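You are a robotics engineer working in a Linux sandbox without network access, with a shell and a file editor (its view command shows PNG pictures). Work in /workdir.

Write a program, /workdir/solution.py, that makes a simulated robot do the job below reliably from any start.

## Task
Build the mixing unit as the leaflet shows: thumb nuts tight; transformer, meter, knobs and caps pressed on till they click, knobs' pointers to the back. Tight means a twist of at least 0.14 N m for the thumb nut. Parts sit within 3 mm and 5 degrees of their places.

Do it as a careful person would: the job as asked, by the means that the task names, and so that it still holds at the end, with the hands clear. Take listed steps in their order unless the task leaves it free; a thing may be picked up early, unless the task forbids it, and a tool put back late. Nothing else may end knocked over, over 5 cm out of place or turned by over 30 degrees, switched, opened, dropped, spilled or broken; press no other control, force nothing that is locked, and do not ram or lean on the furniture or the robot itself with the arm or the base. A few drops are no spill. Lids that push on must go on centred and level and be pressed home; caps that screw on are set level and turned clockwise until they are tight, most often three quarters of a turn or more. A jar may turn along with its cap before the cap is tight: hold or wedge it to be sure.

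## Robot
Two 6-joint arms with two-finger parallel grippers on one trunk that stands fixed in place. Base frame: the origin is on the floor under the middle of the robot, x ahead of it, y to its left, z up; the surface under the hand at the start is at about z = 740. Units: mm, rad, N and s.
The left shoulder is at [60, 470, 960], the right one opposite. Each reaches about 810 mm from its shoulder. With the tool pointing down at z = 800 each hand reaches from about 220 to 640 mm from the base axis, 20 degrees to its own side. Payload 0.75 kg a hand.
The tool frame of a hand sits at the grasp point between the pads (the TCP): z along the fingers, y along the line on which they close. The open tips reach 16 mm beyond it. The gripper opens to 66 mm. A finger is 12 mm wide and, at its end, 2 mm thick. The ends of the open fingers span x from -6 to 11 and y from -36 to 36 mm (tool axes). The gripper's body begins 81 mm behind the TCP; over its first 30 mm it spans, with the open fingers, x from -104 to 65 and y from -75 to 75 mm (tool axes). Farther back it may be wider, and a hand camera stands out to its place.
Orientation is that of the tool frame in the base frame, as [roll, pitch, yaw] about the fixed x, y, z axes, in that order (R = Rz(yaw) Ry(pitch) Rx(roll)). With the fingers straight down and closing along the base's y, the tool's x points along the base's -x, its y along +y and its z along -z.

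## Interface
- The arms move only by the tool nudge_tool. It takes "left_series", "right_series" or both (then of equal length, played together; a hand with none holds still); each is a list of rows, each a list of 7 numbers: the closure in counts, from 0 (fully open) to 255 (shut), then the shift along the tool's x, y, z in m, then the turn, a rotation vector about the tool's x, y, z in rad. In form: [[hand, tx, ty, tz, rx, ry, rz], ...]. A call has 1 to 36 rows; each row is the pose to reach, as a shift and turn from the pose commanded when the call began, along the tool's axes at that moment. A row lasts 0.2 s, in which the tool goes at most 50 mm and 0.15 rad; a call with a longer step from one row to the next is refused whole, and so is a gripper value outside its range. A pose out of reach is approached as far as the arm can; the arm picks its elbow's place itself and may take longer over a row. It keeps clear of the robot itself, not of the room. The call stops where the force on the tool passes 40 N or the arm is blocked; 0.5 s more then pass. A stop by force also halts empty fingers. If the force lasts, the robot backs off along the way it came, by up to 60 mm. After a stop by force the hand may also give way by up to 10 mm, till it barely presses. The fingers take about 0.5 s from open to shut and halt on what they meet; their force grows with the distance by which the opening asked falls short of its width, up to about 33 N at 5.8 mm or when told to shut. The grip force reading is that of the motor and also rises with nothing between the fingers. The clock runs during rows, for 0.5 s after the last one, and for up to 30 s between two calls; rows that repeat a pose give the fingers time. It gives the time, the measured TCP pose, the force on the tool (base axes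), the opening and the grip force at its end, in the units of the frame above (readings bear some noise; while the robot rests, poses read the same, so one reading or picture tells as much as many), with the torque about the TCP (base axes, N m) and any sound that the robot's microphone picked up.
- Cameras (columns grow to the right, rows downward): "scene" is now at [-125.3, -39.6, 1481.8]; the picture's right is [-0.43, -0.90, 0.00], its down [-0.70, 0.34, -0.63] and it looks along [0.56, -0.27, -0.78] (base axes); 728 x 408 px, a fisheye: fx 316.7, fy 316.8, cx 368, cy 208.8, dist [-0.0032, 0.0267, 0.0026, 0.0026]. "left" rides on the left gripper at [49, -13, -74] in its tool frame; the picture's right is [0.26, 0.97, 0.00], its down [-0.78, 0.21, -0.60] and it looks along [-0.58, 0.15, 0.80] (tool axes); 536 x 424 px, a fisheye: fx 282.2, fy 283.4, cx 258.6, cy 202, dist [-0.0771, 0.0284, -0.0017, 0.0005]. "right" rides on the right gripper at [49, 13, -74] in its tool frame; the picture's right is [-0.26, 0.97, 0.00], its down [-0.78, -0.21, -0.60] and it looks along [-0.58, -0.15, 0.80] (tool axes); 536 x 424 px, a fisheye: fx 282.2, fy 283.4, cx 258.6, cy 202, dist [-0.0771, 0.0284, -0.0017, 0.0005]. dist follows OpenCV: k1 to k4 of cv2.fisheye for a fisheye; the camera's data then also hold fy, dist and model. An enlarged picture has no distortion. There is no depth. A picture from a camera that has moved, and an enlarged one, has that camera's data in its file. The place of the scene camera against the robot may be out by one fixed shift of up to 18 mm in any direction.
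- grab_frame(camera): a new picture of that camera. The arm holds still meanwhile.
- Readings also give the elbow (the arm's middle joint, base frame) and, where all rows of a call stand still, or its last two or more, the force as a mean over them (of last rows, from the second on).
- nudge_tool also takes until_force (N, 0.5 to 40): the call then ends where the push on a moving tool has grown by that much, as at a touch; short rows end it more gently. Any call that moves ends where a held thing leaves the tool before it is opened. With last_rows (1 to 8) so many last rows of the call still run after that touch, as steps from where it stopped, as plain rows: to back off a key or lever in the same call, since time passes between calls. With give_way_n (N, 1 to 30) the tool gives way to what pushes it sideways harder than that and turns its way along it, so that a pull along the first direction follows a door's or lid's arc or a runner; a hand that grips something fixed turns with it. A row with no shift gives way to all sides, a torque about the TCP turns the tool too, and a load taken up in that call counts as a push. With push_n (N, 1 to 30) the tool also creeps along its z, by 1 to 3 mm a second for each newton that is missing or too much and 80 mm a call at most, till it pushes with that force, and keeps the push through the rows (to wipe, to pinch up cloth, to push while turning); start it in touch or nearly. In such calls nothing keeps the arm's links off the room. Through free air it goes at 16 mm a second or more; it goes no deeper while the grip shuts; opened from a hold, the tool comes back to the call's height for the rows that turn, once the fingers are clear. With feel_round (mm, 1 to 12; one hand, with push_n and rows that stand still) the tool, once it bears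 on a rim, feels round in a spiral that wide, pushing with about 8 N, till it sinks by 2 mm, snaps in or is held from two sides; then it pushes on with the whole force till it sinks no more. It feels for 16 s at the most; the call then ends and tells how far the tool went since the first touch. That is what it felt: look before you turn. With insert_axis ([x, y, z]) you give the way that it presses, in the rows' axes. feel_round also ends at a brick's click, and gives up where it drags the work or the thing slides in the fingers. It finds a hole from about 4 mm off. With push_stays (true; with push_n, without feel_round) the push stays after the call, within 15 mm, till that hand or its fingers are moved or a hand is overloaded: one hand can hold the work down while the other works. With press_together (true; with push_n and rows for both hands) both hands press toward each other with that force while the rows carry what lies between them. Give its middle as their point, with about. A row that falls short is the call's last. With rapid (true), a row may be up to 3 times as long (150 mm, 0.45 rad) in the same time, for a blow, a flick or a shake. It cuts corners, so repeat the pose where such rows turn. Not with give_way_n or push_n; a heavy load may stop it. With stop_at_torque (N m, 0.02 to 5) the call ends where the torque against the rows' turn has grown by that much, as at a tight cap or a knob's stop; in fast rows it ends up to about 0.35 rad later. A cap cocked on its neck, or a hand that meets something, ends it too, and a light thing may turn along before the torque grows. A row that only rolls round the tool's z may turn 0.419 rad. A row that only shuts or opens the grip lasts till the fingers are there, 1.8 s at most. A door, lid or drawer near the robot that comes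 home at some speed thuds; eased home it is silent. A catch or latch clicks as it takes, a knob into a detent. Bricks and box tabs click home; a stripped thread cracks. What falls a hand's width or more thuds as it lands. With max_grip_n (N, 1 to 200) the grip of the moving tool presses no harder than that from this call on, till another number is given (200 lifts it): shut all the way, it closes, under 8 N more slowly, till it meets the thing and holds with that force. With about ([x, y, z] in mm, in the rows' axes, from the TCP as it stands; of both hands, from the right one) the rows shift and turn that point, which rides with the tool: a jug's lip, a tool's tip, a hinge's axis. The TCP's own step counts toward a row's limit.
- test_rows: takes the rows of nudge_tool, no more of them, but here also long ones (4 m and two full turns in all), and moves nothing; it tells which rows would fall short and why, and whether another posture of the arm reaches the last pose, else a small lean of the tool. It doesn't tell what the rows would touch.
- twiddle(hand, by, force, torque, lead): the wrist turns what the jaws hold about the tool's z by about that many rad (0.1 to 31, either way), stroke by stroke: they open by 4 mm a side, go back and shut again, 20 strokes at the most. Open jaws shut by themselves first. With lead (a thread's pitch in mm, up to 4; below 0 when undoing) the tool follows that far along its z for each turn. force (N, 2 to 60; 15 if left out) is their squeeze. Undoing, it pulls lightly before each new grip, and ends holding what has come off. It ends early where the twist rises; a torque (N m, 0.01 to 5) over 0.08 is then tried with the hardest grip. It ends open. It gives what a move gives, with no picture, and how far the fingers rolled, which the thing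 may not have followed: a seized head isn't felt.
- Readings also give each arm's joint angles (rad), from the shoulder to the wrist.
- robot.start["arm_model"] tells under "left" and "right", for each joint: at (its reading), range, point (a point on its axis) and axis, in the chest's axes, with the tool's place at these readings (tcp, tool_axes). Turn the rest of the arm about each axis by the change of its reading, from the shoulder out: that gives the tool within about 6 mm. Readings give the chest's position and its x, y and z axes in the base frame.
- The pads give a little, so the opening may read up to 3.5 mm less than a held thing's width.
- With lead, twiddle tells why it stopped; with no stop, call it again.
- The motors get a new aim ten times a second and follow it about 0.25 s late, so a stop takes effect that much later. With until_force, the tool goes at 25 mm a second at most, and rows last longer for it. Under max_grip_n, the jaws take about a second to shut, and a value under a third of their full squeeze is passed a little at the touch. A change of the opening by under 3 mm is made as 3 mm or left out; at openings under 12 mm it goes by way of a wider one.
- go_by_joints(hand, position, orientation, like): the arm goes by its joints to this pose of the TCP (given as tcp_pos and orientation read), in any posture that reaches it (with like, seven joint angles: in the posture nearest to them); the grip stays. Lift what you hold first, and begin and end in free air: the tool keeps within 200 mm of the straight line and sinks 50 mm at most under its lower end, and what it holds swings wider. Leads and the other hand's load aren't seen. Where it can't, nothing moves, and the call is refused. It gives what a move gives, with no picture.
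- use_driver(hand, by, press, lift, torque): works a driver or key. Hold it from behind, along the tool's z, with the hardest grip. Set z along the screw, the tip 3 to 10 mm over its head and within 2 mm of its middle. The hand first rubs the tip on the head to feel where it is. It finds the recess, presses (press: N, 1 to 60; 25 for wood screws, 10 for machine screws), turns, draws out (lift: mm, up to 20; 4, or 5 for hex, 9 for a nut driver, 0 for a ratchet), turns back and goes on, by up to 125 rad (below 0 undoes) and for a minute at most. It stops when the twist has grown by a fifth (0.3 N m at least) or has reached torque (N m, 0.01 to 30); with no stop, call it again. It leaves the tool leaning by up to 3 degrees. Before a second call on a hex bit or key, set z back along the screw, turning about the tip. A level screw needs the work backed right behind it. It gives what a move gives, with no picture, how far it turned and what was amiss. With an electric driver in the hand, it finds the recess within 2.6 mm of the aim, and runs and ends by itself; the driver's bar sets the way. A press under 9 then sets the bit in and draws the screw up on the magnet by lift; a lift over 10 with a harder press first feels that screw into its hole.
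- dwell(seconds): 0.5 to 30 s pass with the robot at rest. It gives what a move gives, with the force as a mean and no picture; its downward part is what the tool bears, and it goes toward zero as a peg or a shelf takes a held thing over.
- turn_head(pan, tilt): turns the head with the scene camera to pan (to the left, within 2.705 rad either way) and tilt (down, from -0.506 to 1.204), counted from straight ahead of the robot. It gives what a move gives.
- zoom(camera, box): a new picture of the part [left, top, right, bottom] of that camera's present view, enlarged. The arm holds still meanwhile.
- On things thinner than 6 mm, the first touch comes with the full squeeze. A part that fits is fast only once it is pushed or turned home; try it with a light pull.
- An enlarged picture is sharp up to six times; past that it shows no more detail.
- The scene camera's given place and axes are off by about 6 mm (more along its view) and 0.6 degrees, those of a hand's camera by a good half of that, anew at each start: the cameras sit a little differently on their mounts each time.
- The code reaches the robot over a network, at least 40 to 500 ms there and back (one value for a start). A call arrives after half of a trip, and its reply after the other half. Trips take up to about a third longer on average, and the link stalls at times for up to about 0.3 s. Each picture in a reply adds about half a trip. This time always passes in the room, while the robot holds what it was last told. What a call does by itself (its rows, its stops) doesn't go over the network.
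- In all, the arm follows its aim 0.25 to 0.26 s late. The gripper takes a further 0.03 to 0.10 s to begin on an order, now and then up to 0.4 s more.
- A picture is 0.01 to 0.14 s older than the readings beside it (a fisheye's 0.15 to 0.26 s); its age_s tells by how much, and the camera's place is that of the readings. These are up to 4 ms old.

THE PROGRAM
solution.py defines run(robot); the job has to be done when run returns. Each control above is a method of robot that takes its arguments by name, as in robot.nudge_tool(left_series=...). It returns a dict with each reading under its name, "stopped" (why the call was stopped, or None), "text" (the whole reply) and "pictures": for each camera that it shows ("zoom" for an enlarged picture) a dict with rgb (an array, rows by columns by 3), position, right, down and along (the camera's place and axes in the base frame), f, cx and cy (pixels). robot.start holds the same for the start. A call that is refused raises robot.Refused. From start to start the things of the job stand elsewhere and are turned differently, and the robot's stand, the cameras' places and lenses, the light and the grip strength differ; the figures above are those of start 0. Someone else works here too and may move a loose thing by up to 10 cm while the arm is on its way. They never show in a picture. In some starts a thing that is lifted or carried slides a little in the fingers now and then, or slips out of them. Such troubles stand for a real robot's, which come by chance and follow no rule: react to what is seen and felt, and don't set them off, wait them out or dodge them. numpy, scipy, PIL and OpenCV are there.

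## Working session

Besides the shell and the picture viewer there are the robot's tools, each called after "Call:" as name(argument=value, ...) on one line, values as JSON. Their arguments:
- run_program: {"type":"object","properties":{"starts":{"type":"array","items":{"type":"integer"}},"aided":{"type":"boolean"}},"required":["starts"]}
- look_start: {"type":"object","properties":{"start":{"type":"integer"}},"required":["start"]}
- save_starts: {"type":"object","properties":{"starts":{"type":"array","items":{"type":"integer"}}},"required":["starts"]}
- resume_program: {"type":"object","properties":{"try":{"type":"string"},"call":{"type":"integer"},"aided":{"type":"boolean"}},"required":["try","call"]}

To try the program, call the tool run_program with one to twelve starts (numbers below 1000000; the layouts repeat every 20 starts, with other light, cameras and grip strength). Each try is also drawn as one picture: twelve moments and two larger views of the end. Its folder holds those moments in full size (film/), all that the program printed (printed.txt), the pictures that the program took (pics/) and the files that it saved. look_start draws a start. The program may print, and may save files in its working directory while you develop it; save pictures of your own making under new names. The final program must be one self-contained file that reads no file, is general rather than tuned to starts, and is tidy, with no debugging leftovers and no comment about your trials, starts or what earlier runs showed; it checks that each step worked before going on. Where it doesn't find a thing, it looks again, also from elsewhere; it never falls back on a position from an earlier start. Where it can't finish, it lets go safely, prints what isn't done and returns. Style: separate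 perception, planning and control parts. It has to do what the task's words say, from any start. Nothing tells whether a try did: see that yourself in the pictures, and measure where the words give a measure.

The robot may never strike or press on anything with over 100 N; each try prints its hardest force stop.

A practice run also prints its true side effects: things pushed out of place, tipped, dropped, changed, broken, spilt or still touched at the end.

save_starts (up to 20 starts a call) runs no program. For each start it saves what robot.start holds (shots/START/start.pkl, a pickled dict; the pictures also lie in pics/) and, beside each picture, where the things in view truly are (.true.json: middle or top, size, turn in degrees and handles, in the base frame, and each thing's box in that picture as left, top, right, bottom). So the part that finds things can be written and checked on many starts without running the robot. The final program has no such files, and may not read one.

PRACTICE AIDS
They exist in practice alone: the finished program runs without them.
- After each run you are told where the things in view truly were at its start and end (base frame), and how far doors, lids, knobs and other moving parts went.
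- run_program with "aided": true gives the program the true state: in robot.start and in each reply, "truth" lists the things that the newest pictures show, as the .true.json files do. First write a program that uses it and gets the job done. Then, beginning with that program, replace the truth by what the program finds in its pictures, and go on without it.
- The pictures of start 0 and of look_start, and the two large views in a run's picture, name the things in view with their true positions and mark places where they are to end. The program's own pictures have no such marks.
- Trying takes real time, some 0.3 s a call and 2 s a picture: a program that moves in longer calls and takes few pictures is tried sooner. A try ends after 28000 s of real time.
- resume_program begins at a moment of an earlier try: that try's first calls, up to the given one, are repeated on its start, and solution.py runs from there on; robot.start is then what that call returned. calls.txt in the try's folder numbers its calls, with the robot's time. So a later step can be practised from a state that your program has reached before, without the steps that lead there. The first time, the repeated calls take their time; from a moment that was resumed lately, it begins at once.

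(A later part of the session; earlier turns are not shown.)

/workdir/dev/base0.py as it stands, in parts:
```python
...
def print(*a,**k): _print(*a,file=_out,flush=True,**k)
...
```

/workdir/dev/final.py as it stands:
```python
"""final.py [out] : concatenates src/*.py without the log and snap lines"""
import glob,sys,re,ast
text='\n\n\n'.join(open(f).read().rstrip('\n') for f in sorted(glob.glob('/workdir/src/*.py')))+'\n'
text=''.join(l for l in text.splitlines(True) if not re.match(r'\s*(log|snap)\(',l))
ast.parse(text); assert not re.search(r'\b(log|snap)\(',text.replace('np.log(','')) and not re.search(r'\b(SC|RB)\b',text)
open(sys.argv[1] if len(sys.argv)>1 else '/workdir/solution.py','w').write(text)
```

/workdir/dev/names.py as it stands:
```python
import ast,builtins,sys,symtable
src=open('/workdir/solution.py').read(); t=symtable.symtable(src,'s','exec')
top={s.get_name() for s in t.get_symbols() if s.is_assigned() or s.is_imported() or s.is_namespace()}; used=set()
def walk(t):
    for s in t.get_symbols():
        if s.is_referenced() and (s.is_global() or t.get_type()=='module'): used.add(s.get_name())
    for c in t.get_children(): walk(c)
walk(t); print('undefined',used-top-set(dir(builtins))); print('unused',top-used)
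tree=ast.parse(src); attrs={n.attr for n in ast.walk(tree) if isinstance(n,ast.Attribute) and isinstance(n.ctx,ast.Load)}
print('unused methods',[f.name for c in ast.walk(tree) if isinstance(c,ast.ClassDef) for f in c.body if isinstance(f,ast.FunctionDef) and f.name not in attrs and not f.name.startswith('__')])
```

```bash
cd /workdir && cp -r src backup/src_$(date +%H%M) && python3 dev/final.py && python3 dev/names.py; wc solution.py; ls backup; grep -n "log(\|snap(\|open(\|pickle" solution.py | head
```

```text
undefined set()
unused {'GAIN_X', 'run'}
unused methods []
  3201  19104 151447 solution.py
src_0
src_0003
src_0630
src_0700
src_0745
src_0800
src_0845
src_0910
src_1020
src_1130
src_1200
src_1310
src_1450
src_1620
src_1800
src_1940
src_2000
src_2040
src_2158
src_2312
1557:    return 50 * end * np.log(sharpness / 2.9 + 0.01) * is_plain * np.clip(5 * abs(unit(to_eye)[2]) - 1, 0, 1) + 12 * T[2, 2]
```

Call:
run_program(starts=[500,501,502,503,504,505,506,507,508,509])

```text
start 500: the program ran to its end; ended at 2230 s after 1465 calls; force stops 0; side effects: none; picture: runs/059_start500/film.png
truly, at the start (base frame, mm): circuit board middle [534.0, -43.0, 771.0], turned -90.0 degrees; mixing unit panel middle [529.0, -648.0, 766.0], turned -90.0 degrees; copper transformer middle [417.0, -36.0, 760.0], turned 88.0 degrees; level meter middle [297.0, 103.0, 757.0], turned -176.0 degrees; gain knob middle [349.0, -784.0, 756.0], turned -118.0 degrees; fader cap middle [309.0, -694.0, 755.0], turned 131.0 degrees; thumb nut middle [348.0, 78.0, 754.0], turned 77.0 degrees; gain knob middle [350.0, -646.0, 756.0], turned -29.0 degrees; fader cap middle [340.0, -536.0, 755.0], turned -75.0 degrees; thumb nut middle [318.0, -101.0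, 754.0], turned -154.0 degrees; gain knob middle [307.0, -810.0, 750.0], turned 0.0 degrees; fader cap middle [416.0, -797.0, 752.0], turned -160.0 degrees; thumb nut middle [405.0, 90.0, 754.0], turned -175.0 degrees; gain knob middle [391.0, -692.0, 756.0], turned 2.0 degrees; fader cap middle [297.0, -589.0, 755.0], turned -91.0 degrees; thumb nut middle [375.0, 37.0, 754.0], turned 69.0 degrees
truly, at the end (base frame, mm): circuit board middle [468.0, -355.0, 783.0], turned -90.0 degrees; mixing unit panel middle [469.0, -354.0, 809.0], turned -90.0 degrees; level meter middle [496.0, -429.0, 779.0], turned -90.0 degrees; gain knob middle [490.0, -275.0, 804.0], turned -91.0 degrees; fader cap middle [422.0, -275.0, 803.0], turned -89.0 degrees; thumb nut middle [546.0, -471.0, 801.0], turned -24.0 degrees; gain knob middle [490.0, -311.0, 804.0], turned -90.0 degrees; fader cap middle [438.0, -311.0, 803.0], turned -89.0 degrees; thumb nut middle [545.0, -237.0, 801.0], turned -178.0 degrees; gain knob middle [490.0, -347.0, 804.0], turned -90.0 degrees; fader cap middle [416.0, -347.0, 803.0], turned -88.0 degrees; thumb nut middle [391.0, -238.0, 801.0], turned 120.0 degrees; gain knob middle [490.0, -383.0, 804.0], turned -91.0 degrees; fader cap middle [432.0, -383.0, 803.0], turned -89.0 degrees; thumb nut middle [392.0, -472.0, 801.0], turned 0.0 degrees; master knob middle [428.0, -429.0, 804.0], turned -89.0 degrees
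truly, parts that move: teal mailer front wall turns from 90 (shut) to 0 (open) degrees: 0 at the start, 0 to 0 on the way, 0 at the end; teal mailer left front ear turns from 90 (shut) to 0 (open) degrees: -0 at the start, -0 to -0 on the way, -0 at the end
Trouble: the fingers did not close on the meter as they should.
The mixing unit is built.

start 501: the program ran to its end; ended at 2855 s after 1573 calls; force stops 0; side effects: none; picture: runs/059_start501/film.png
truly, at the start (base frame, mm): circuit board middle [534.0, 57.0, 771.0], turned -90.0 degrees; mixing unit panel middle [529.0, -548.0, 766.0], turned -90.0 degrees; copper transformer middle [443.0, 222.0, 751.0], turned 2.0 degrees; level meter middle [358.0, 116.0, 760.0], turned 151.0 degrees; gain knob middle [292.0, -702.0, 748.0], turned -14.0 degrees; fader cap middle [373.0, -670.0, 755.0], turned 38.0 degrees; thumb nut middle [389.0, 204.0, 750.0], turned -175.0 degrees; gain knob middle [273.0, -499.0, 750.0], turned -97.0 degrees; fader cap middle [346.0, -622.0, 755.0], turned -11.0 degrees; thumb nut middle [395.0, 23.0, 754.0], turned 8.0 degrees; gain knob middle [332.0, -469.0, 756.0], turned -132.0 degrees; fader cap middle [387.0, -439.0, 755.0], turned 117.0 degrees; thumb nut middle [296.0, 85.0, 754.0], turned -162.0 degrees; gain knob middle [301.0, -657.0, 756.0], turned 135.0 degrees; fader cap middle [410.0, -487.0, 755.0], turned -146.0 degrees; thumb nut middle [317.0, -38.0, 754.0], turned 67.0 degrees
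truly, at the end (base frame, mm): circuit board middle [462.0, -246.0, 783.0], turned -89.0 degrees; mixing unit panel middle [463.0, -245.0, 809.0], turned -89.0 degrees; level meter middle [491.0, -320.0, 779.0], turned -89.0 degrees; gain knob middle [483.0, -166.0, 804.0], turned -90.0 degrees; fader cap middle [415.0, -166.0, 803.0], turned 91.0 degrees; thumb nut middle [384.0, -129.0, 801.0], turned -94.0 degrees; gain knob middle [484.0, -202.0, 804.0], turned -90.0 degrees; fader cap middle [432.0, -202.0, 803.0], turned 91.0 degrees; thumb nut middle [386.0, -363.0, 801.0], turned -30.0 degrees; gain knob middle [484.0, -238.0, 804.0], turned -90.0 degrees; fader cap middle [410.0, -239.0, 803.0], turned 91.0 degrees; thumb nut middle [540.0, -362.0, 801.0], turned 108.0 degrees; gain knob middle [484.0, -274.0, 804.0], turned -90.0 degrees; fader cap middle [426.0, -274.0, 803.0], turned -89.0 degrees; thumb nut middle [538.0, -128.0, 801.0], turned 46.0 degrees; master knob middle [423.0, -320.0, 804.0], turned -90.0 degrees
truly, parts that move: teal mailer front wall turns from 90 (shut) to 0 (open) degrees: 0 at the start, 0 to 0 on the way, 0 at the end
The mixing unit is built.

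start 502: the program ran to its end; ended at 3315 s after 1577 calls; force stops 0; side effects: none; picture: runs/059_start502/film.png
truly, at the start (base frame, mm): circuit board middle [584.0, 57.0, 771.0], turned -90.0 degrees; mixing unit panel middle [579.0, -548.0, 766.0], turned -90.0 degrees; copper transformer middle [362.0, 188.0, 760.0], turned 95.0 degrees; level meter middle [452.0, 191.0, 760.0], turned 114.0 degrees; gain knob middle [441.0, -554.0, 756.0], turned 96.0 degrees; fader cap middle [321.0, -633.0, 747.0], turned -160.0 degrees; thumb nut middle [373.0, 36.0, 754.0], turned 95.0 degrees; gain knob middle [344.0, -518.0, 756.0], turned -84.0 degrees; fader cap middle [410.0, -662.0, 755.0], turned 123.0 degrees; thumb nut middle [348.0, 114.0, 754.0], turned 90.0 degrees; gain knob middle [460.0, -674.0, 756.0], turned 43.0 degrees; fader cap middle [406.0, -489.0, 755.0], turned -76.0 degrees; thumb nut middle [426.0, 79.0, 754.0], turned -131.0 degrees; gain knob middle [399.0, -602.0, 756.0], turned -163.0 degrees; fader cap middle [450.0, -440.0, 755.0], turned -94.0 degrees; thumb nut middle [360.0, -16.0, 754.0], turned -178.0 degrees
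truly, at the end (base frame, mm): circuit board middle [514.0, -237.0, 783.0], turned -88.0 degrees; mixing unit panel middle [515.0, -236.0, 809.0], turned -88.0 degrees; level meter middle [545.0, -310.0, 779.0], turned -87.0 degrees; thumb nut middle [596.0, -350.0, 801.0], turned 43.0 degrees; fader cap middle [462.0, -231.0, 803.0], turned -87.0 degrees; thumb nut middle [433.0, -123.0, 801.0], turned -176.0 degrees; fader cap middle [479.0, -266.0, 803.0], turned -87.0 degrees; thumb nut middle [587.0, -116.0, 801.0], turned 146.0 degrees; master knob middle [477.0, -313.0, 804.0], turned -87.0 degrees
truly, parts that move: teal mailer left front ear turns from 90 (shut) to 0 (open) degrees: -0 at the start, -0 to -0 on the way, -0 at the end; teal mailer front wall turns from 90 (shut) to 0 (open) degrees: 0 at the start, 0 to 0 on the way, 0 at the end; teal mailer right front ear turns from 90 (shut) to 0 (open) degrees: -0 at the start, -0 to -0 on the way, -0 at the end
Trouble: the board has slipped out of the grip.
The mixing unit is built.

start 503: the program ran to its end; ended at 2365 s after 1572 calls; force stops 0; side effects: none; picture: runs/059_start503/film.png
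truly, at the start (base frame, mm): circuit board middle [534.0, 107.0, 771.0], turned -90.0 degrees; mixing unit panel middle [529.0, -498.0, 766.0], turned -90.0 degrees; copper transformer middle [350.0, 260.0, 751.0], turned -1.0 degrees; level meter middle [386.0, 104.0, 760.0], turned -3.0 degrees; gain knob middle [358.0, -445.0, 756.0], turned -38.0 degrees; fader cap middle [298.0, -498.0, 755.0], turned 117.0 degrees; thumb nut middle [426.0, 149.0, 754.0], turned 133.0 degrees; gain knob middle [414.0, -394.0, 756.0], turned -178.0 degrees; fader cap middle [305.0, -612.0, 755.0], turned -131.0 degrees; thumb nut middle [382.0, 195.0, 754.0], turned 58.0 degrees; gain knob middle [390.0, -633.0, 756.0], turned -141.0 degrees; fader cap middle [315.0, -552.0, 755.0], turned 113.0 degrees; thumb nut middle [385.0, 57.0, 754.0], turned 28.0 degrees; gain knob middle [347.0, -506.0, 756.0], turned -57.0 degrees; fader cap middle [331.0, -398.0, 755.0], turned -101.0 degrees; thumb nut middle [315.0, 155.0, 754.0], turned 148.0 degrees
truly, at the end (base frame, mm): circuit board middle [462.0, -207.0, 783.0], turned -88.0 degrees; mixing unit panel middle [463.0, -206.0, 809.0], turned -88.0 degrees; level meter middle [492.0, -280.0, 779.0], turned -88.0 degrees; gain knob middle [481.0, -126.0, 804.0], turned -89.0 degrees; fader cap middle [413.0, -128.0, 803.0], turned 92.0 degrees; thumb nut middle [543.0, -321.0, 801.0], turned 48.0 degrees; gain knob middle [482.0, -162.0, 804.0], turned -89.0 degrees; fader cap middle [430.0, -164.0, 803.0], turned -88.0 degrees; thumb nut middle [382.0, -92.0, 801.0], turned 17.0 degrees; gain knob middle [483.0, -198.0, 804.0], turned -88.0 degrees; fader cap middle [410.0, -201.0, 803.0], turned 92.0 degrees; thumb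 nut middle [536.0, -87.0, 801.0], turned 6.0 degrees; gain knob middle [485.0, -234.0, 804.0], turned -88.0 degrees; fader cap middle [427.0, -236.0, 803.0], turned -88.0 degrees; thumb nut middle [389.0, -326.0, 801.0], turned 110.0 degrees; master knob middle [424.0, -282.0, 804.0], turned -88.0 degrees
truly, parts that move: teal mailer left front ear turns from 90 (shut) to 0 (open) degrees: -0 at the start, -0 to -0 on the way, -0 at the end; teal mailer front wall turns from 90 (shut) to 0 (open) degrees: 0 at the start, 0 to 0 on the way, 0 at the end
The mixing unit is built.

start 504: the program ran to its end; ended at 2637 s after 1749 calls; force stops 0; side effects: none; picture: runs/059_start504/film.png
truly, at the start (base frame, mm): circuit board middle [534.0, 57.0, 771.0], turned -90.0 degrees; mixing unit panel middle [529.0, -548.0, 766.0], turned -90.0 degrees; copper transformer middle [270.0, 151.0, 751.0], turned -92.0 degrees; level meter middle [366.0, 105.0, 760.0], turned 146.0 degrees; gain knob middle [389.0, -488.0, 756.0], turned 165.0 degrees; fader cap middle [330.0, -649.0, 755.0], turned -131.0 degrees; thumb nut middle [330.0, 59.0, 754.0], turned -138.0 degrees; gain knob middle [297.0, -440.0, 756.0], turned -124.0 degrees; fader cap middle [408.0, -582.0, 755.0], turned -73.0 degrees; thumb nut middle [454.0, 186.0, 754.0], turned 95.0 degrees; gain knob middle [389.0, -676.0, 756.0], turned 4.0 degrees; fader cap middle [337.0, -517.0, 755.0], turned 12.0 degrees; thumb nut middle [335.0, 181.0, 754.0], turned 110.0 degrees; gain knob middle [404.0, -638.0, 756.0], turned -17.0 degrees; fader cap middle [297.0, -493.0, 755.0], turned -61.0 degrees; thumb nut middle [300.0, -30.0, 754.0], turned 0.0 degrees
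truly, at the end (base frame, mm): circuit board middle [450.0, -257.0, 783.0], turned -89.0 degrees; mixing unit panel middle [451.0, -256.0, 809.0], turned -89.0 degrees; level meter middle [480.0, -331.0, 779.0], turned -89.0 degrees; fader cap middle [402.0, -178.0, 803.0], turned -88.0 degrees; fader cap middle [419.0, -214.0, 803.0], turned -89.0 degrees; thumb nut middle [371.0, -142.0, 801.0], turned -77.0 degrees; fader cap middle [398.0, -250.0, 803.0], turned 92.0 degrees; thumb nut middle [530.0, -372.0, 801.0], turned 37.0 degrees; fader cap middle [415.0, -286.0, 803.0], turned -88.0 degrees; thumb nut middle [525.0, -138.0, 801.0], turned 48.0 degrees; master knob middle [412.0, -332.0, 804.0], turned -89.0 degrees
truly, parts that move: teal mailer front wall turns from 90 (shut) to 0 (open) degrees: 0 at the start, 0 to 0 on the way, 0 at the end
Trouble: the thumb nut has not stayed on its seat.
Trouble: the thumb nut has not stayed on its seat.
Trouble: the hand was stopped on its way.
The mixing unit is built.

start 505: the program ran to its end; ended at 2491 s after 1663 calls; force stops 0; side effects: none; picture: runs/059_start505/film.png
truly, at the start (base frame, mm): circuit board middle [584.0, 107.0, 771.0], turned -90.0 degrees; mixing unit panel middle [579.0, -498.0, 766.0], turned -90.0 degrees; copper transformer middle [385.0, 194.0, 760.0], turned 180.0 degrees; level meter middle [435.0, 218.0, 760.0], turned -9.0 degrees; gain knob middle [446.0, -540.0, 756.0], turned 177.0 degrees; fader cap middle [457.0, -504.0, 755.0], turned -122.0 degrees; thumb nut middle [391.0, 238.0, 754.0], turned 170.0 degrees; gain knob middle [453.0, -400.0, 756.0], turned 80.0 degrees; fader cap middle [401.0, -652.0, 747.0], turned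 51.0 degrees; thumb nut middle [380.0, 29.0, 754.0], turned -28.0 degrees; gain knob middle [352.0, -625.0, 756.0], turned -73.0 degrees; fader cap middle [398.0, -438.0, 755.0], turned -86.0 degrees; thumb nut middle [351.0, 233.0, 754.0], turned -6.0 degrees; gain knob middle [343.0, -565.0, 756.0], turned -171.0 degrees; fader cap middle [377.0, -490.0, 755.0], turned -14.0 degrees; thumb nut middle [350.0, 75.0, 754.0], turned -57.0 degrees
truly, at the end (base frame, mm): circuit board middle [516.0, -199.0, 783.0], turned -89.0 degrees; mixing unit panel middle [517.0, -198.0, 809.0], turned -89.0 degrees; level meter middle [545.0, -273.0, 779.0], turned -88.0 degrees; thumb nut middle [438.0, -83.0, 801.0], turned 132.0 degrees; thumb nut middle [592.0, -80.0, 801.0], turned -82.0 degrees; fader cap middle [464.0, -192.0, 803.0], turned -88.0 degrees; thumb nut middle [596.0, -314.0, 801.0], turned -137.0 degrees; fader cap middle [481.0, -228.0, 803.0], turned -88.0 degrees; master knob middle [477.0, -274.0, 804.0], turned -89.0 degrees
truly, parts that move: teal mailer left front ear turns from 90 (shut) to 0 (open) degrees: -0 at the start, -0 to -0 on the way, -0 at the end; teal mailer front wall turns from 90 (shut) to 0 (open) degrees: 0 at the start, 0 to 0 on the way, 0 at the end; teal mailer right front ear turns from 90 (shut) to 0 (open) degrees: -0 at the start, -0 to -0 on the way, -0 at the end
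The mixing unit is built.

start 506: the program ran to its end; ended at 2810 s after 1517 calls; force stops 0; side effects: none; picture: runs/059_start506/film.png
truly, at the start (base frame, mm): circuit board middle [534.0, -43.0, 771.0], turned -90.0 degrees; mixing unit panel middle [529.0, -648.0, 766.0], turned -90.0 degrees; copper transformer middle [296.0, -14.0, 760.0], turned 95.0 degrees; level meter middle [445.0, 99.0, 758.0], turned -153.0 degrees; gain knob middle [271.0, -790.0, 750.0], turned 113.0 degrees; fader cap middle [379.0, -658.0, 755.0], turned -107.0 degrees; thumb nut middle [424.0, -54.0, 754.0], turned 115.0 degrees; gain knob middle [389.0, -533.0, 756.0], turned -98.0 degrees; fader cap middle [404.0, -776.0, 755.0], turned 10.0 degrees; thumb nut middle [510.0, 103.0, 750.0], turned 178.0 degrees; gain knob middle [303.0, -677.0, 756.0], turned 69.0 degrees; fader cap middle [384.0, -727.0, 755.0], turned -124.0 degrees; thumb nut middle [372.0, -57.0, 754.0], turned -65.0 degrees; gain knob middle [340.0, -604.0, 756.0], turned -128.0 degrees; fader cap middle [294.0, -544.0, 755.0], turned 129.0 degrees; thumb nut middle [381.0, 52.0, 754.0], turned 46.0 degrees
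truly, at the end (base frame, mm): circuit board middle [459.0, -345.0, 783.0], turned -91.0 degrees; mixing unit panel middle [460.0, -344.0, 809.0], turned -91.0 degrees; level meter middle [485.0, -420.0, 779.0], turned -91.0 degrees; gain knob middle [483.0, -266.0, 804.0], turned -91.0 degrees; gain knob middle [482.0, -302.0, 804.0], turned -91.0 degrees; fader cap middle [407.0, -336.0, 803.0], turned -91.0 degrees; thumb nut middle [539.0, -229.0, 801.0], turned -102.0 degrees; fader cap middle [422.0, -372.0, 803.0], turned 90.0 degrees; thumb nut middle [534.0, -463.0, 801.0], turned -48.0 degrees; master knob middle [418.0, -418.0, 804.0], turned -91.0 degrees
truly, parts that move: teal mailer front wall turns from 90 (shut) to 0 (open) degrees: 0 at the start, 0 to 0 on the way, 0 at the end; teal mailer left front ear turns from 90 (shut) to 0 (open) degrees: -0 at the start, -0 to -0 on the way, -0 at the end
Trouble: the fingers did not close on the thumb nut as they should.
The mixing unit is built.

start 507: the program ran to its end; ended at 2100 s after 1391 calls; force stops 0; side effects: none; picture: runs/059_start507/film.png
truly, at the start (base frame, mm): circuit board middle [534.0, 7.0, 771.0], turned -90.0 degrees; mixing unit panel middle [529.0, -598.0, 766.0], turned -90.0 degrees; copper transformer middle [416.0, -15.0, 760.0], turned -111.0 degrees; level meter middle [339.0, 137.0, 760.0], turned -114.0 degrees; gain knob middle [402.0, -620.0, 756.0], turned -38.0 degrees; fader cap middle [295.0, -633.0, 755.0], turned -167.0 degrees; thumb nut middle [292.0, 27.0, 754.0], turned -85.0 degrees; gain knob middle [393.0, -503.0, 756.0], turned -110.0 degrees; fader cap middle [403.0, -703.0, 755.0], turned -29.0 degrees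; thumb nut middle [400.0, 156.0, 746.0], turned -11.0 degrees; gain knob middle [336.0, -642.0, 756.0], turned 145.0 degrees; fader cap middle [301.0, -564.0, 755.0], turned 141.0 degrees; thumb nut middle [406.0, 92.0, 754.0], turned 11.0 degrees; gain knob middle [304.0, -733.0, 756.0], turned 141.0 degrees; fader cap middle [335.0, -512.0, 755.0], turned -120.0 degrees; thumb nut middle [341.0, -411.0, 754.0], turned 171.0 degrees
truly, at the end (base frame, mm): circuit board middle [454.0, -303.0, 783.0], turned -88.0 degrees; mixing unit panel middle [455.0, -301.0, 809.0], turned -88.0 degrees; level meter middle [485.0, -375.0, 779.0], turned -87.0 degrees; fader cap middle [405.0, -224.0, 803.0], turned -88.0 degrees; thumb nut middle [382.0, -422.0, 801.0], turned -150.0 degrees; gain knob middle [474.0, -258.0, 804.0], turned -88.0 degrees; fader cap middle [422.0, -260.0, 803.0], turned 94.0 degrees; thumb nut middle [373.0, -188.0, 801.0], turned -50.0 degrees; gain knob middle [476.0, -294.0, 804.0], turned -89.0 degrees; fader cap middle [402.0, -297.0, 803.0], turned 92.0 degrees; thumb nut middle [536.0, -416.0, 801.0], turned -50.0 degrees; gain knob middle [477.0, -330.0, 804.0], turned -89.0 degrees; fader cap middle [419.0, -332.0, 803.0], turned -87.0 degrees; thumb nut middle [527.0, -182.0, 801.0], turned -177.0 degrees; master knob middle [417.0, -378.0, 804.0], turned -88.0 degrees
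truly, parts that move: teal mailer front wall turns from 90 (shut) to 0 (open) degrees: 0 at the start, 0 to 0 on the way, 0 at the end
The mixing unit is built.

start 508: the program ran to its end; ended at 2281 s after 1466 calls; force stops 0; side effects: none; picture: runs/059_start508/film.png
truly, at the start (base frame, mm): circuit board middle [534.0, 57.0, 771.0], turned -90.0 degrees; mixing unit panel middle [529.0, -548.0, 766.0], turned -90.0 degrees; copper transformer middle [396.0, 183.0, 760.0], turned 14.0 degrees; level meter middle [377.0, 93.0, 760.0], turned -95.0 degrees; gain knob middle [292.0, -629.0, 756.0], turned -86.0 degrees; fader cap middle [380.0, -666.0, 755.0], turned -105.0 degrees; thumb nut middle [307.0, 78.0, 754.0], turned 41.0 degrees; gain knob middle [378.0, -604.0, 756.0], turned 100.0 degrees; fader cap middle [298.0, -564.0, 755.0], turned -30.0 degrees; thumb nut middle [457.0, 201.0, 748.0], turned -126.0 degrees; gain knob middle [338.0, -455.0, 756.0], turned -157.0 degrees; fader cap middle [358.0, -550.0, 755.0], turned -116.0 degrees; thumb nut middle [294.0, 29.0, 754.0], turned 151.0 degrees; gain knob middle [411.0, -496.0, 756.0], turned 130.0 degrees; fader cap middle [285.0, -452.0, 754.0], turned 117.0 degrees; thumb nut middle [323.0, 146.0, 754.0], turned 144.0 degrees
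truly, at the end (base frame, mm): circuit board middle [449.0, -248.0, 783.0], turned -88.0 degrees; mixing unit panel middle [450.0, -247.0, 809.0], turned -88.0 degrees; level meter middle [479.0, -321.0, 779.0], turned -88.0 degrees; gain knob middle [468.0, -168.0, 804.0], turned -88.0 degrees; fader cap middle [400.0, -170.0, 803.0], turned -88.0 degrees; thumb nut middle [376.0, -368.0, 801.0], turned -19.0 degrees; gain knob middle [469.0, -204.0, 804.0], turned -88.0 degrees; fader cap middle [417.0, -205.0, 803.0], turned 92.0 degrees; thumb nut middle [368.0, -134.0, 801.0], turned -106.0 degrees; gain knob middle [470.0, -240.0, 804.0], turned -88.0 degrees; fader cap middle [396.0, -242.0, 803.0], turned -87.0 degrees; thumb nut middle [522.0, -129.0, 801.0], turned 104.0 degrees; gain knob middle [472.0, -276.0, 804.0], turned -88.0 degrees; fader cap middle [414.0, -277.0, 803.0], turned 92.0 degrees; thumb nut middle [530.0, -363.0, 801.0], turned 81.0 degrees; master knob middle [411.0, -324.0, 804.0], turned -87.0 degrees
truly, parts that move: teal mailer front wall turns from 90 (shut) to 0 (open) degrees: 0 at the start, 0 to 0 on the way, 0 at the end
The mixing unit is built.

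start 509: the program ran to its end; ended at 2718 s after 1480 calls; force stops 0; side effects: none; picture: runs/059_start509/film.png
truly, at the start (base frame, mm): circuit board middle [534.0, 57.0, 771.0], turned -90.0 degrees; mixing unit panel middle [529.0, -548.0, 766.0], turned -90.0 degrees; copper transformer middle [432.0, 115.0, 760.0], turned 99.0 degrees; level meter middle [291.0, 208.0, 757.0], turned -108.0 degrees; gain knob middle [317.0, -672.0, 756.0], turned 110.0 degrees; fader cap middle [335.0, -568.0, 755.0], turned 175.0 degrees; thumb nut middle [321.0, 8.0, 754.0], turned -99.0 degrees; gain knob middle [389.0, -433.0, 756.0], turned -98.0 degrees; fader cap middle [352.0, -483.0, 755.0], turned 158.0 degrees; thumb nut middle [396.0, 205.0, 746.0], turned -64.0 degrees; gain knob middle [403.0, -637.0, 756.0], turned -122.0 degrees; fader cap middle [280.0, -528.0, 747.0], turned -3.0 degrees; thumb nut middle [528.0, 225.0, 746.0], turned -95.0 degrees; gain knob middle [399.0, -591.0, 756.0], turned -42.0 degrees; fader cap middle [347.0, -443.0, 755.0], turned -105.0 degrees; thumb nut middle [415.0, 10.0, 754.0], turned 66.0 degrees
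truly, at the end (base frame, mm): circuit board middle [455.0, -245.0, 783.0], turned -87.0 degrees; mixing unit panel middle [457.0, -243.0, 809.0], turned -87.0 degrees; level meter middle [487.0, -317.0, 779.0], turned -86.0 degrees; gain knob middle [474.0, -164.0, 804.0], turned -88.0 degrees; fader cap middle [406.0, -167.0, 803.0], turned -86.0 degrees; thumb nut middle [527.0, -124.0, 801.0], turned -138.0 degrees; fader cap middle [423.0, -202.0, 803.0], turned 93.0 degrees; thumb nut middle [539.0, -357.0, 801.0], turned -116.0 degrees; gain knob middle [477.0, -236.0, 804.0], turned -87.0 degrees; fader cap middle [403.0, -239.0, 803.0], turned 93.0 degrees; thumb nut middle [373.0, -131.0, 801.0], turned -25.0 degrees; fader cap middle [421.0, -274.0, 803.0], turned -86.0 degrees; master knob middle [419.0, -320.0, 804.0], turned -87.0 degrees
truly, parts that move: teal mailer front wall turns from 90 (shut) to 0 (open) degrees: 0 at the start, 0 to 0 on the way, 0 at the end; teal mailer left front ear turns from 90 (shut) to 0 (open) degrees: -0 at the start, -0 to -0 on the way, -0 at the end
The mixing unit is built.
```

```bash
cd /workdir && ls runs/059_start502 runs/059_start502/film && python3 -c "
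from PIL import Image
im=Image.open('runs/059_start502/film.png');print(im.size)
import glob
for f in sorted(glob.glob('runs/059_start502/film/*')): print(f, Image.open(f).size if f.endswith(('png','jpg')) else '')
"; ls runs/059_start502/pics | tail -5; ls runs/059_start502/pics | wc -l
```

```text
runs/059_start502:
calls.txt
film
film.png
pics
printed.txt
solution.py

runs/059_start502/film:
00_0s.png
01_103s.png
02_227s.png
03_400s.png
04_795s.png
05_906s.png
06_1219s.png
07_1665s.png
08_2158s.png
09_2520s.png
10_2944s.png
11_3315s.png
(1280, 1000)
runs/059_start502/film/00_0s.png (640, 400)
runs/059_start502/film/01_103s.png (640, 400)
runs/059_start502/film/02_227s.png (640, 400)
runs/059_start502/film/03_400s.png (640, 400)
runs/059_start502/film/04_795s.png (640, 400)
runs/059_start502/film/05_906s.png (640, 400)
runs/059_start502/film/06_1219s.png (640, 400)
runs/059_start502/film/07_1665s.png (640, 400)
runs/059_start502/film/08_2158s.png (640, 400)
runs/059_start502/film/09_2520s.png (640, 400)
runs/059_start502/film/10_2944s.png (640, 400)
runs/059_start502/film/11_3315s.png (640, 400)
971_right.png
972_right.json
972_right.png
973_zoom.json
973_zoom.png
914
```

View /workdir/runs/059_start502/film.png

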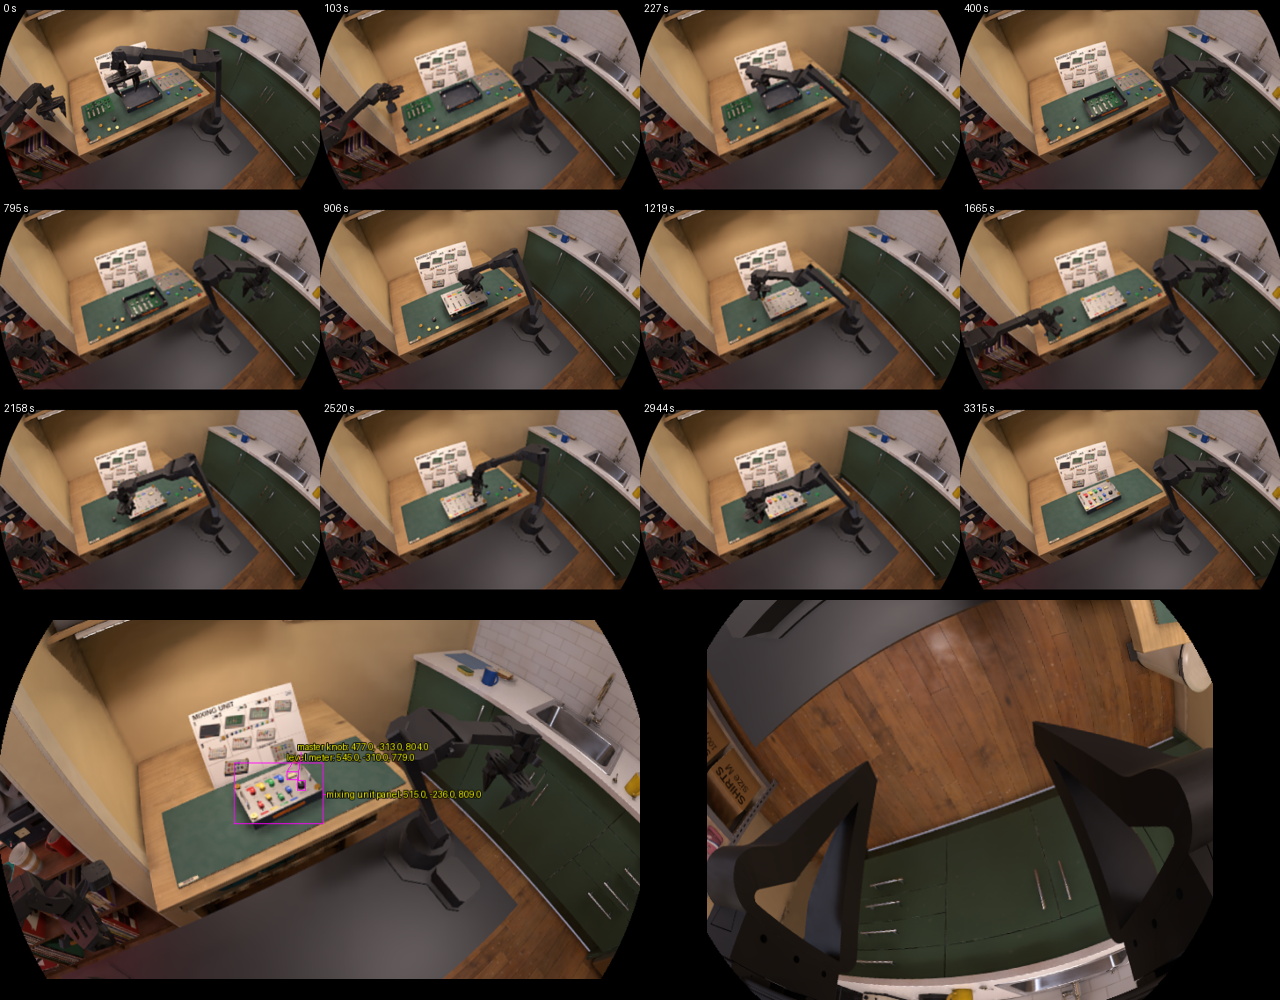

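```bash
cd /workdir && for s in 500 501 502 503 504 505 506 507 508 509; do ls runs/059_start$s/pics/*.png | sed 's/.*\///' | sort -n | tail -4 | tr '\n' ' '; echo; done; tail -5 runs/059_start502/calls.txt | cut -c1-200; grep -n "def \|^class " src/p_job.py
```

```text
1515_right.png 1516_zoom.png 1525_right.png 1526_zoom.png 
1616_right.png 1617_zoom.png 1621_right.png 1638_right.png 
1611_right.png 1612_zoom.png 1616_right.png 1645_right.png 
1601_right.png 1602_zoom.png 1606_right.png 1634_right.png 
1787_right.png 1788_zoom.png 1792_right.png 1810_right.png 
1689_right.png 1690_right.png 1694_right.png 1724_right.png 
1565_right.png 1566_zoom.png 1580_right.png 1581_zoom.png 
1440_right.png 1441_zoom.png 1450_right.png 1451_zoom.png 
1507_right.png 1508_zoom.png 1512_right.png 1528_right.png 
1521_right.png 1522_zoom.png 1526_right.png 1544_right.png 
1573 3303.8 s nudge_tool
1574 3306.3 s nudge_tool
1575 3306.8 s grab_frame
1576 3308.8 s go_by_joints
1577 3314.5 s nudge_tool
12:class Job:
13:    def __init__(self, bench):
19:    def steps(self):
21:        def fitting(step, seats):
29:    def attempt(self, step):
44:    def carry_out(self):
52:    def stud_reach(self, T):
56:    def slide_case(self, goal, way):
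68:    def draw_case_near(self, way=-EX, limit=FARTHEST_FORWARD):
83:    def push_case_back(self):
90:    def plan_move(self, hand, fixture, grips, start, goal):
95:    def bring_near(self, fixture, grips, plan_from, cost):
116:    def move(self, thing, plan):
123:    def lower_into_case(self, fixture, grips, place, entry, clearance):
125:        def plan_from(T):
146:    def seat_board(self):
149:    def seat_panel(self):
152:    def plan_fit(self, part, seat, leans):
159:    def relays(self, part, T, near):
169:    def cost_to_stand(self, part, T):
180:    def plan_relay(self, part):
182:        def is_new(T):
198:    def make_ready(self, seat):
212:    def set_on(self, seat):
226:    def look_at_seat(self, seat, expected=np.inf):
249:    def correct_pointer(self, seat, offset):
264:    def join(self, seat):
270:    def take_off_inverted(self, seat):
275:    def press_on(self, seat):
296:    def screw_on(self, seat):
308:def run(robot):
```

```bash
cd /workdir && cat src/p_job.py
```

```text
# =====================================================================================
# The job, step by step
# =====================================================================================

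BOARD_PLACE, PANEL_PLACE = pose(p=(0, 0, BOARD_LEVEL)), pose(p=(0, 0, PANEL_LEVEL))
UPRIGHT_REACH = 573.0
FARTHEST_FORWARD, FARTHEST_RIGHT = 70.0, 70.0
BETWEEN_HANDS = np.array([340.0, -60.0, MAT_TOP])
TRIES = 6


class Job:
    def __init__(self, bench):
        self.bench, self.case, self.hand = bench, bench.case, bench.right
        self.troubled = False
        self.slid = np.zeros(3)
        self.mounted = {}

    def steps(self):
        """What is to be done, in the leaflet's order."""
        def fitting(step, seats):
            return [(seat.name, partial(step, seat)) for seat in seats]

        return ([(f"calibration of the {hand.name} hand", hand.calibrate) for hand in self.bench.hands]
                + [("board", self.seat_board)] + fitting(self.press_on, BOARD_SEATS)
                + [("panel", self.seat_panel)] + fitting(self.screw_on, NUT_SEATS)
                + fitting(self.press_on, KNOB_SEATS + CAP_SEATS) + [("return of the unit to its place", self.push_case_back)])

    def attempt(self, step):
        """Tries a step a few times; gives whether it got done."""
        for _ in range(TRIES):
            try:
                if self.troubled:
                    self.bench.recover()
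                    self.troubled = False
                step()
                return True
            except (Trouble, self.bench.robot.Refused, np.linalg.LinAlgError) as trouble:
                print(f"Trouble: {trouble}.")
                log('TROUBLE', trouble)
                self.troubled = True
        return False

    def carry_out(self):
        """Takes the steps till one fails, and then the hands clear; gives the names of those that are not done."""
        steps = self.steps()
        while steps and self.attempt(steps[0][1]):
            steps.pop(0)
        self.attempt(self.bench.clear_hands)
        return [name for name, _ in steps]

    def stud_reach(self, T):
        """How far the right arm has to reach for the farthest stud of the case."""
        return np.linalg.norm((apply(T, np.c_[STUDS, np.zeros(4)]) - self.hand.arm.shoulder)[:, :2], axis=1).max()

    def slide_case(self, goal, way):
        """Has either hand slide the case along one of its axes."""
        case, start, around = self.case, self.case.T, self.bench.obstacles()
        for hand in self.bench.hands[::-1]:
            for P in shoving_poses(case, way):
                if (can_reach_in(hand.arm, start @ P, FULL_OPENING, around)
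                        and can_reach_in(hand.arm, goal @ P, FULL_OPENING, around[:2])):
                    hand.shove(case, goal, way, P)
                    self.slid += (inv(start) @ case.T)[:3, 3]
                    return
        raise Trouble("the case is out of reach")

    def draw_case_near(self, way=-EX, limit=FARTHEST_FORWARD):
        """Slides the case till the upright right hand reaches all of its studs, but not off the mat."""
        mat = self.bench.mat
        for _ in range(3):
            square = pose(mat[:3, :3], self.case.T[:3, 3])
            for needed in range(0, 200, 2):
                goal = square @ pose(p=way * needed)
                place = (inv(mat) @ goal)[:3, 3]
                if way @ place > limit or (place[0] < 22 and self.stud_reach(goal) < UPRIGHT_REACH):
                    break
            log('case needs', needed, way)
            if needed < 14:
                return
            self.slide_case(goal, way)

    def push_case_back(self):
        for axis in (EY, EX):
            if -axis @ self.slid > 15:
                self.slide_case(self.case.T @ pose(p=-axis * self.slid), axis)
        if self.slid.min() < -30:
            raise Trouble("the unit did not slide back")

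    def plan_move(self, hand, fixture, grips, start, goal):
        around = self.bench.obstacles(fixture)
        return next(carries(hand.arm, start, grips, seat_goals(goal, 2 * np.pi),
                            around + [(fixture.shape, start)], around + [(fixture.shape, goal)]), None)

    def bring_near(self, fixture, grips, plan_from, cost):
        """Has the board or the panel set down where the right hand takes it at less than this cost, if that can be done."""
        bench, options = self.bench, []
        square = pose(bench.mat[:3, :3], (fixture.home if fixture.askew else fixture.T)[:3, 3])
        for shift in grid(np.arange(-75, 46, 15), np.arange(-165, 106, 15), [0]):
            T = square @ pose(p=shift)
            on_mat = Ground(bench.mat).beyond_edges(T[:3, 3]).max() < -45
            if on_mat and distance_to(bench.obstacles(fixture)[:1] + bench.things(fixture), footprint(fixture, T) + EZ * 5) > 8:
                plan = plan_from(T)
                options += [(plan.cost + norm(shift) / 200, T)] if plan and plan.cost < cost else []
        moves = []
        for later, T in sorted(options, key=lambda option: option[0]):
            plans = filter(None, (self.plan_move(hand, fixture, grips(False), fixture.T, T) for hand in bench.hands))
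            moves += [(later + 0.5 * plan.cost, plan) for plan in plans]
            if len(moves) > 8:
                break
        if moves:
            plan = min(moves, key=lambda move: move[0])[1]
            log('near', plan.hand, plan.goal[:2, 3] - fixture.T[:2, 3], plan.grip.G[:3, 3], angle_between(plan.grip.G[:3, 2], -EZ) / DEG)
            self.move(fixture, plan)

    def move(self, thing, plan):
        hand, on_top = getattr(self.bench, plan.hand), isinstance(thing, Fixture) and thing.askew
        hand.take(thing, plan.grip)
        if on_top:
            hand.carry_to(plan.goal)
        hand.put_down(plan.goal)

    def lower_into_case(self, fixture, grips, place, entry, clearance):
        """Seats the board or the panel, which meets its pegs or studs entry mm over its place."""
        def plan_from(T):
            return self.plan_move(hand, fixture, grips(True), T, self.case.T @ place)

        hand = self.hand
        self.draw_case_near()
        plan = plan_from(fixture.T)
        if not plan or plan.cost > (3.0 if fixture.askew else 1.7):
            self.bring_near(fixture, grips, plan_from, plan.cost - 0.3 if plan else np.inf)
            plan = plan_from(fixture.T)
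        if not plan:
            raise Trouble(f"the {fixture.name} is out of reach")
        log('grip', plan.cost, angle_between(plan.grip.G[:3, 2], -EZ) / DEG)
        hand.take(fixture, plan.grip)
        hand.carry_to(plan.goal)
        hand.sight(self.case, hand.check_hold()[0])
        hand.enter_fixture(place, entry, clearance)
        hand.let_go()
        self.bench.fixtures.remove(fixture)
        self.case.shape.add(fixture.shape, place[:3, 3])
        self.case.shape.drop_covered_edges()

    def seat_board(self):
        self.lower_into_case(self.bench.board, board_grips, BOARD_PLACE, PEG_TOP - BOARD_LEVEL, 4.5)

    def seat_panel(self):
        self.lower_into_case(self.bench.panel, panel_grips, PANEL_PLACE, STUD_TOP - PANEL_LEVEL + 0.7, 9.5)

    def plan_fit(self, part, seat, leans):
        if part.tilt > STEEP:
            return None
        goals = seat_goals(self.case.T @ seat.place, part.kind.period)
        grips = part_grips(part, leans)
        return next(carries(self.hand.arm, part.T, grips, goals, self.bench.obstacles(), self.bench.obstacles(part)), None)

    def relays(self, part, T, near):
        """The ways for either hand to take a part that lies at T and leave it on a free spot near a point, the best first."""
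        bench, moved = self.bench, Part(part.kind, part.colour, T)
        spots = free_spots(self.hand.arm, bench.mat, bench.things(part), near)
        around = bench.obstacles(part)
        for grips in (usual_grips, slanting_grips):
            yield from heapq.merge(*(carries(hand.arm, T, grips(moved), resting_goals(part.kind, spots),
                                             around + [(part.shape, T)], around)
                                     for hand in bench.hands), key=lambda plan: plan.cost)

    def cost_to_stand(self, part, T):
        """What it costs to set a part upright from a pose. Less counts where there are several ways.

        From its head it first has to be laid on its side.
        """
        plans = list(islice(self.relays(part, T, T[:3, 3]), 40))
        costs = [plan.cost for plan in plans if stands(plan.goal)]
        if costs:
            return costs[0] + 3 / len(costs) ** 0.5
        return 12.0 if T[2, 2] < -0.9 and any(plan.goal[2, 2] > -0.9 for plan in plans) else 20.0

    def plan_relay(self, part):
        """A move that leaves a part upright, or else the one after which it is best set upright."""
        def is_new(T):
            period = 0 if part.kind.is_round else np.pi
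            gaps = (gap(nearest_turn(period, T, other), other) for other in [part.T] + [plan.goal for plan in plans])
            return all(shift > 50 or turn > 0.6 for shift, turn in gaps)

        plans = []
        for near, most in ((part.centre, 12), (BETWEEN_HANDS, 20)):
            for plan in islice(self.relays(part, part.T, near), 400):
                if stands(plan.goal):
                    return plan
                if len(plans) < most and is_new(plan.goal):
                    plans.append(plan)
        if not plans:
            raise Trouble(f"the {part.name} is out of reach")
        return min(plans, key=lambda plan: plan.cost + self.cost_to_stand(part, plan.goal) + np.random.uniform(0, 0.3))

    def make_ready(self, seat):
        """Has a part laid anew till the right hand can take it for its seat; gives the part and the plan for that."""
        for moves in range(7):
            part = self.bench.find(seat)
            plan = self.plan_fit(part, seat, UPRIGHT_LEANS[:None if moves else 3])
            if plan:
                return part, plan
            if self.bench.inspect_neighbours(part):
                continue
            plan = self.plan_relay(part)
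            log('relay', part.name, plan.hand, round(plan.cost, 2), [round(angle_between((T @ plan.grip.G)[:3, 2], -EZ) / DEG) for T in (part.T, plan.goal)], plan.goal[:3, 3], plan.goal[2, 2])
            self.move(part, plan)
        raise Trouble(f"the {seat.name} does not come to stand within reach")

    def set_on(self, seat):
        """Fetches a part for a seat that has none yet, and sets it on."""
        hand = self.hand
        if seat in self.mounted:
            self.mounted[seat].T = self.case.T @ seat.place
            return
        part, plan = self.make_ready(seat)
        log('fit', part.name, round(plan.cost, 2), round(angle_between(plan.grip.G[:3, 2], -EZ) / DEG))
        hand.take(part, plan.grip)
        hand.arm.clicks = 0
        hand.enter_part(seat, inv(self.case.T) @ plan.goal)
        self.mounted[seat] = part
        hand.let_go()

    def look_at_seat(self, seat, expected=np.inf):
        """The pose of the part on a seat against its place. That it stands higher than expected has to show from all sides.

        One that has not clicked and can't be seen there is lost.
        """
        bench, hand, part = self.bench, self.hand, self.mounted[seat]
        middle = apply(self.case.T @ seat.place, part.kind.middle)
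        views = (plan_view(hand.arm, hand.camera.mount, middle, bench.obstacles(), [], side) for side in (-EX, EY, -EY))
        here, offsets = hand.arm.tool, []
        for T in chain([here] * (norm(here[:3, 3] - middle) < 90), (T for T in views if T is not None)):
            if T is not here:
                hand.travel(T)
                hand.arm.open_to(50)
            offset = hand.look_at_mounted(part, seat)
            offsets += [] if offset is None else [offset]
            if offsets and offsets[-1][2, 3] < expected:
                break
        if offsets or hand.arm.clicks:
            return min(offsets, key=lambda offset: offset[2, 3], default=np.eye(4))
        bench.parts.remove(self.mounted.pop(seat))
        bench.lost_at = middle
        raise Trouble(f"the {part.name} has not stayed on its seat")

    def correct_pointer(self, seat, offset):
        """Turns a knob that sits on its shaft with this offset, if its pointer is not well to the back."""
        hand, knob = self.hand, self.mounted[seat]
        for _ in range(2):
            plan = abs(rotvec(offset)[2]) > 3 * DEG and self.plan_fit(knob, seat, UPRIGHT_LEANS)
            if plan:
                hand.grasp(knob, plan.grip)
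                try:
                    hand.turn_pointer(hand.sight(self.case) @ seat.place)
                finally:
                    hand.let_go()
                offset = self.look_at_seat(seat)
        if abs(rotvec(offset)[2]) > 5 * DEG:
            raise Trouble(f"the {seat.name} does not point to the back")

    def join(self, seat):
        part = self.mounted[seat]
        self.bench.parts.remove(part)
        self.bench.open_seats.remove(seat)
        self.case.shape.add(part.shape, seat.place[:3, 3])

    def take_off_inverted(self, seat):
        part = self.mounted.pop(seat)
        part.T = turned(part.T, rx(np.pi), part.centre)
        self.move(part, self.plan_relay(part))

    def press_on(self, seat):
        """Fits a part that clicks. A transformer that goes right down without a click is on its head."""
        arm, limit = self.hand.arm, min(seat.entry - 1, 2.5)
        self.draw_case_near()
        self.set_on(seat)
        offset = self.look_at_seat(seat, limit if arm.clicks else np.inf)
        if not arm.clicks or offset[2, 3] > limit:
            self.hand.press_top(self.mounted[seat], offset[2, 3])
            limit = limit if arm.clicks else 0.6
            offset = self.look_at_seat(seat, limit)
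        if not arm.clicks and seat.kind is TRANSFORMER and offset[2, 3] < 2.5:
            self.take_off_inverted(seat)
            raise Trouble("the transformer was on its head")
        if offset[2, 3] > limit:
            raise Trouble(f"the {seat.name} has not gone home")
        if not arm.clicks:
            print(f"The {seat.name} is right down, though no click was heard.")
        if seat in KNOB_SEATS:
            self.correct_pointer(seat, offset)
        self.join(seat)

    def screw_on(self, seat):
        self.draw_case_near()
        self.draw_case_near(-EY, FARTHEST_RIGHT)
        free = 0.0 if seat in self.mounted else NUT_FREE_RUN
        self.set_on(seat)
        self.look_at_seat(seat)
        self.hand.screw_down(self.mounted[seat], free)
        if self.look_at_seat(seat, 2.5)[2, 3] > 2.5:
            raise Trouble("the thumb nut has seized before it is down")
        self.join(seat)


def run(robot):
    bench = Bench(robot)
    try:
        bench.survey()
    except Trouble as trouble:
        print(f"Nothing is done: {trouble}.")
        return
    left = Counter(Job(bench).carry_out())
    if left:
        print("Not done:", ", ".join(f"{name} ({count} times)" if count > 1 else name for name, count in left.items()))
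    else:
        print("The mixing unit is built.")
```

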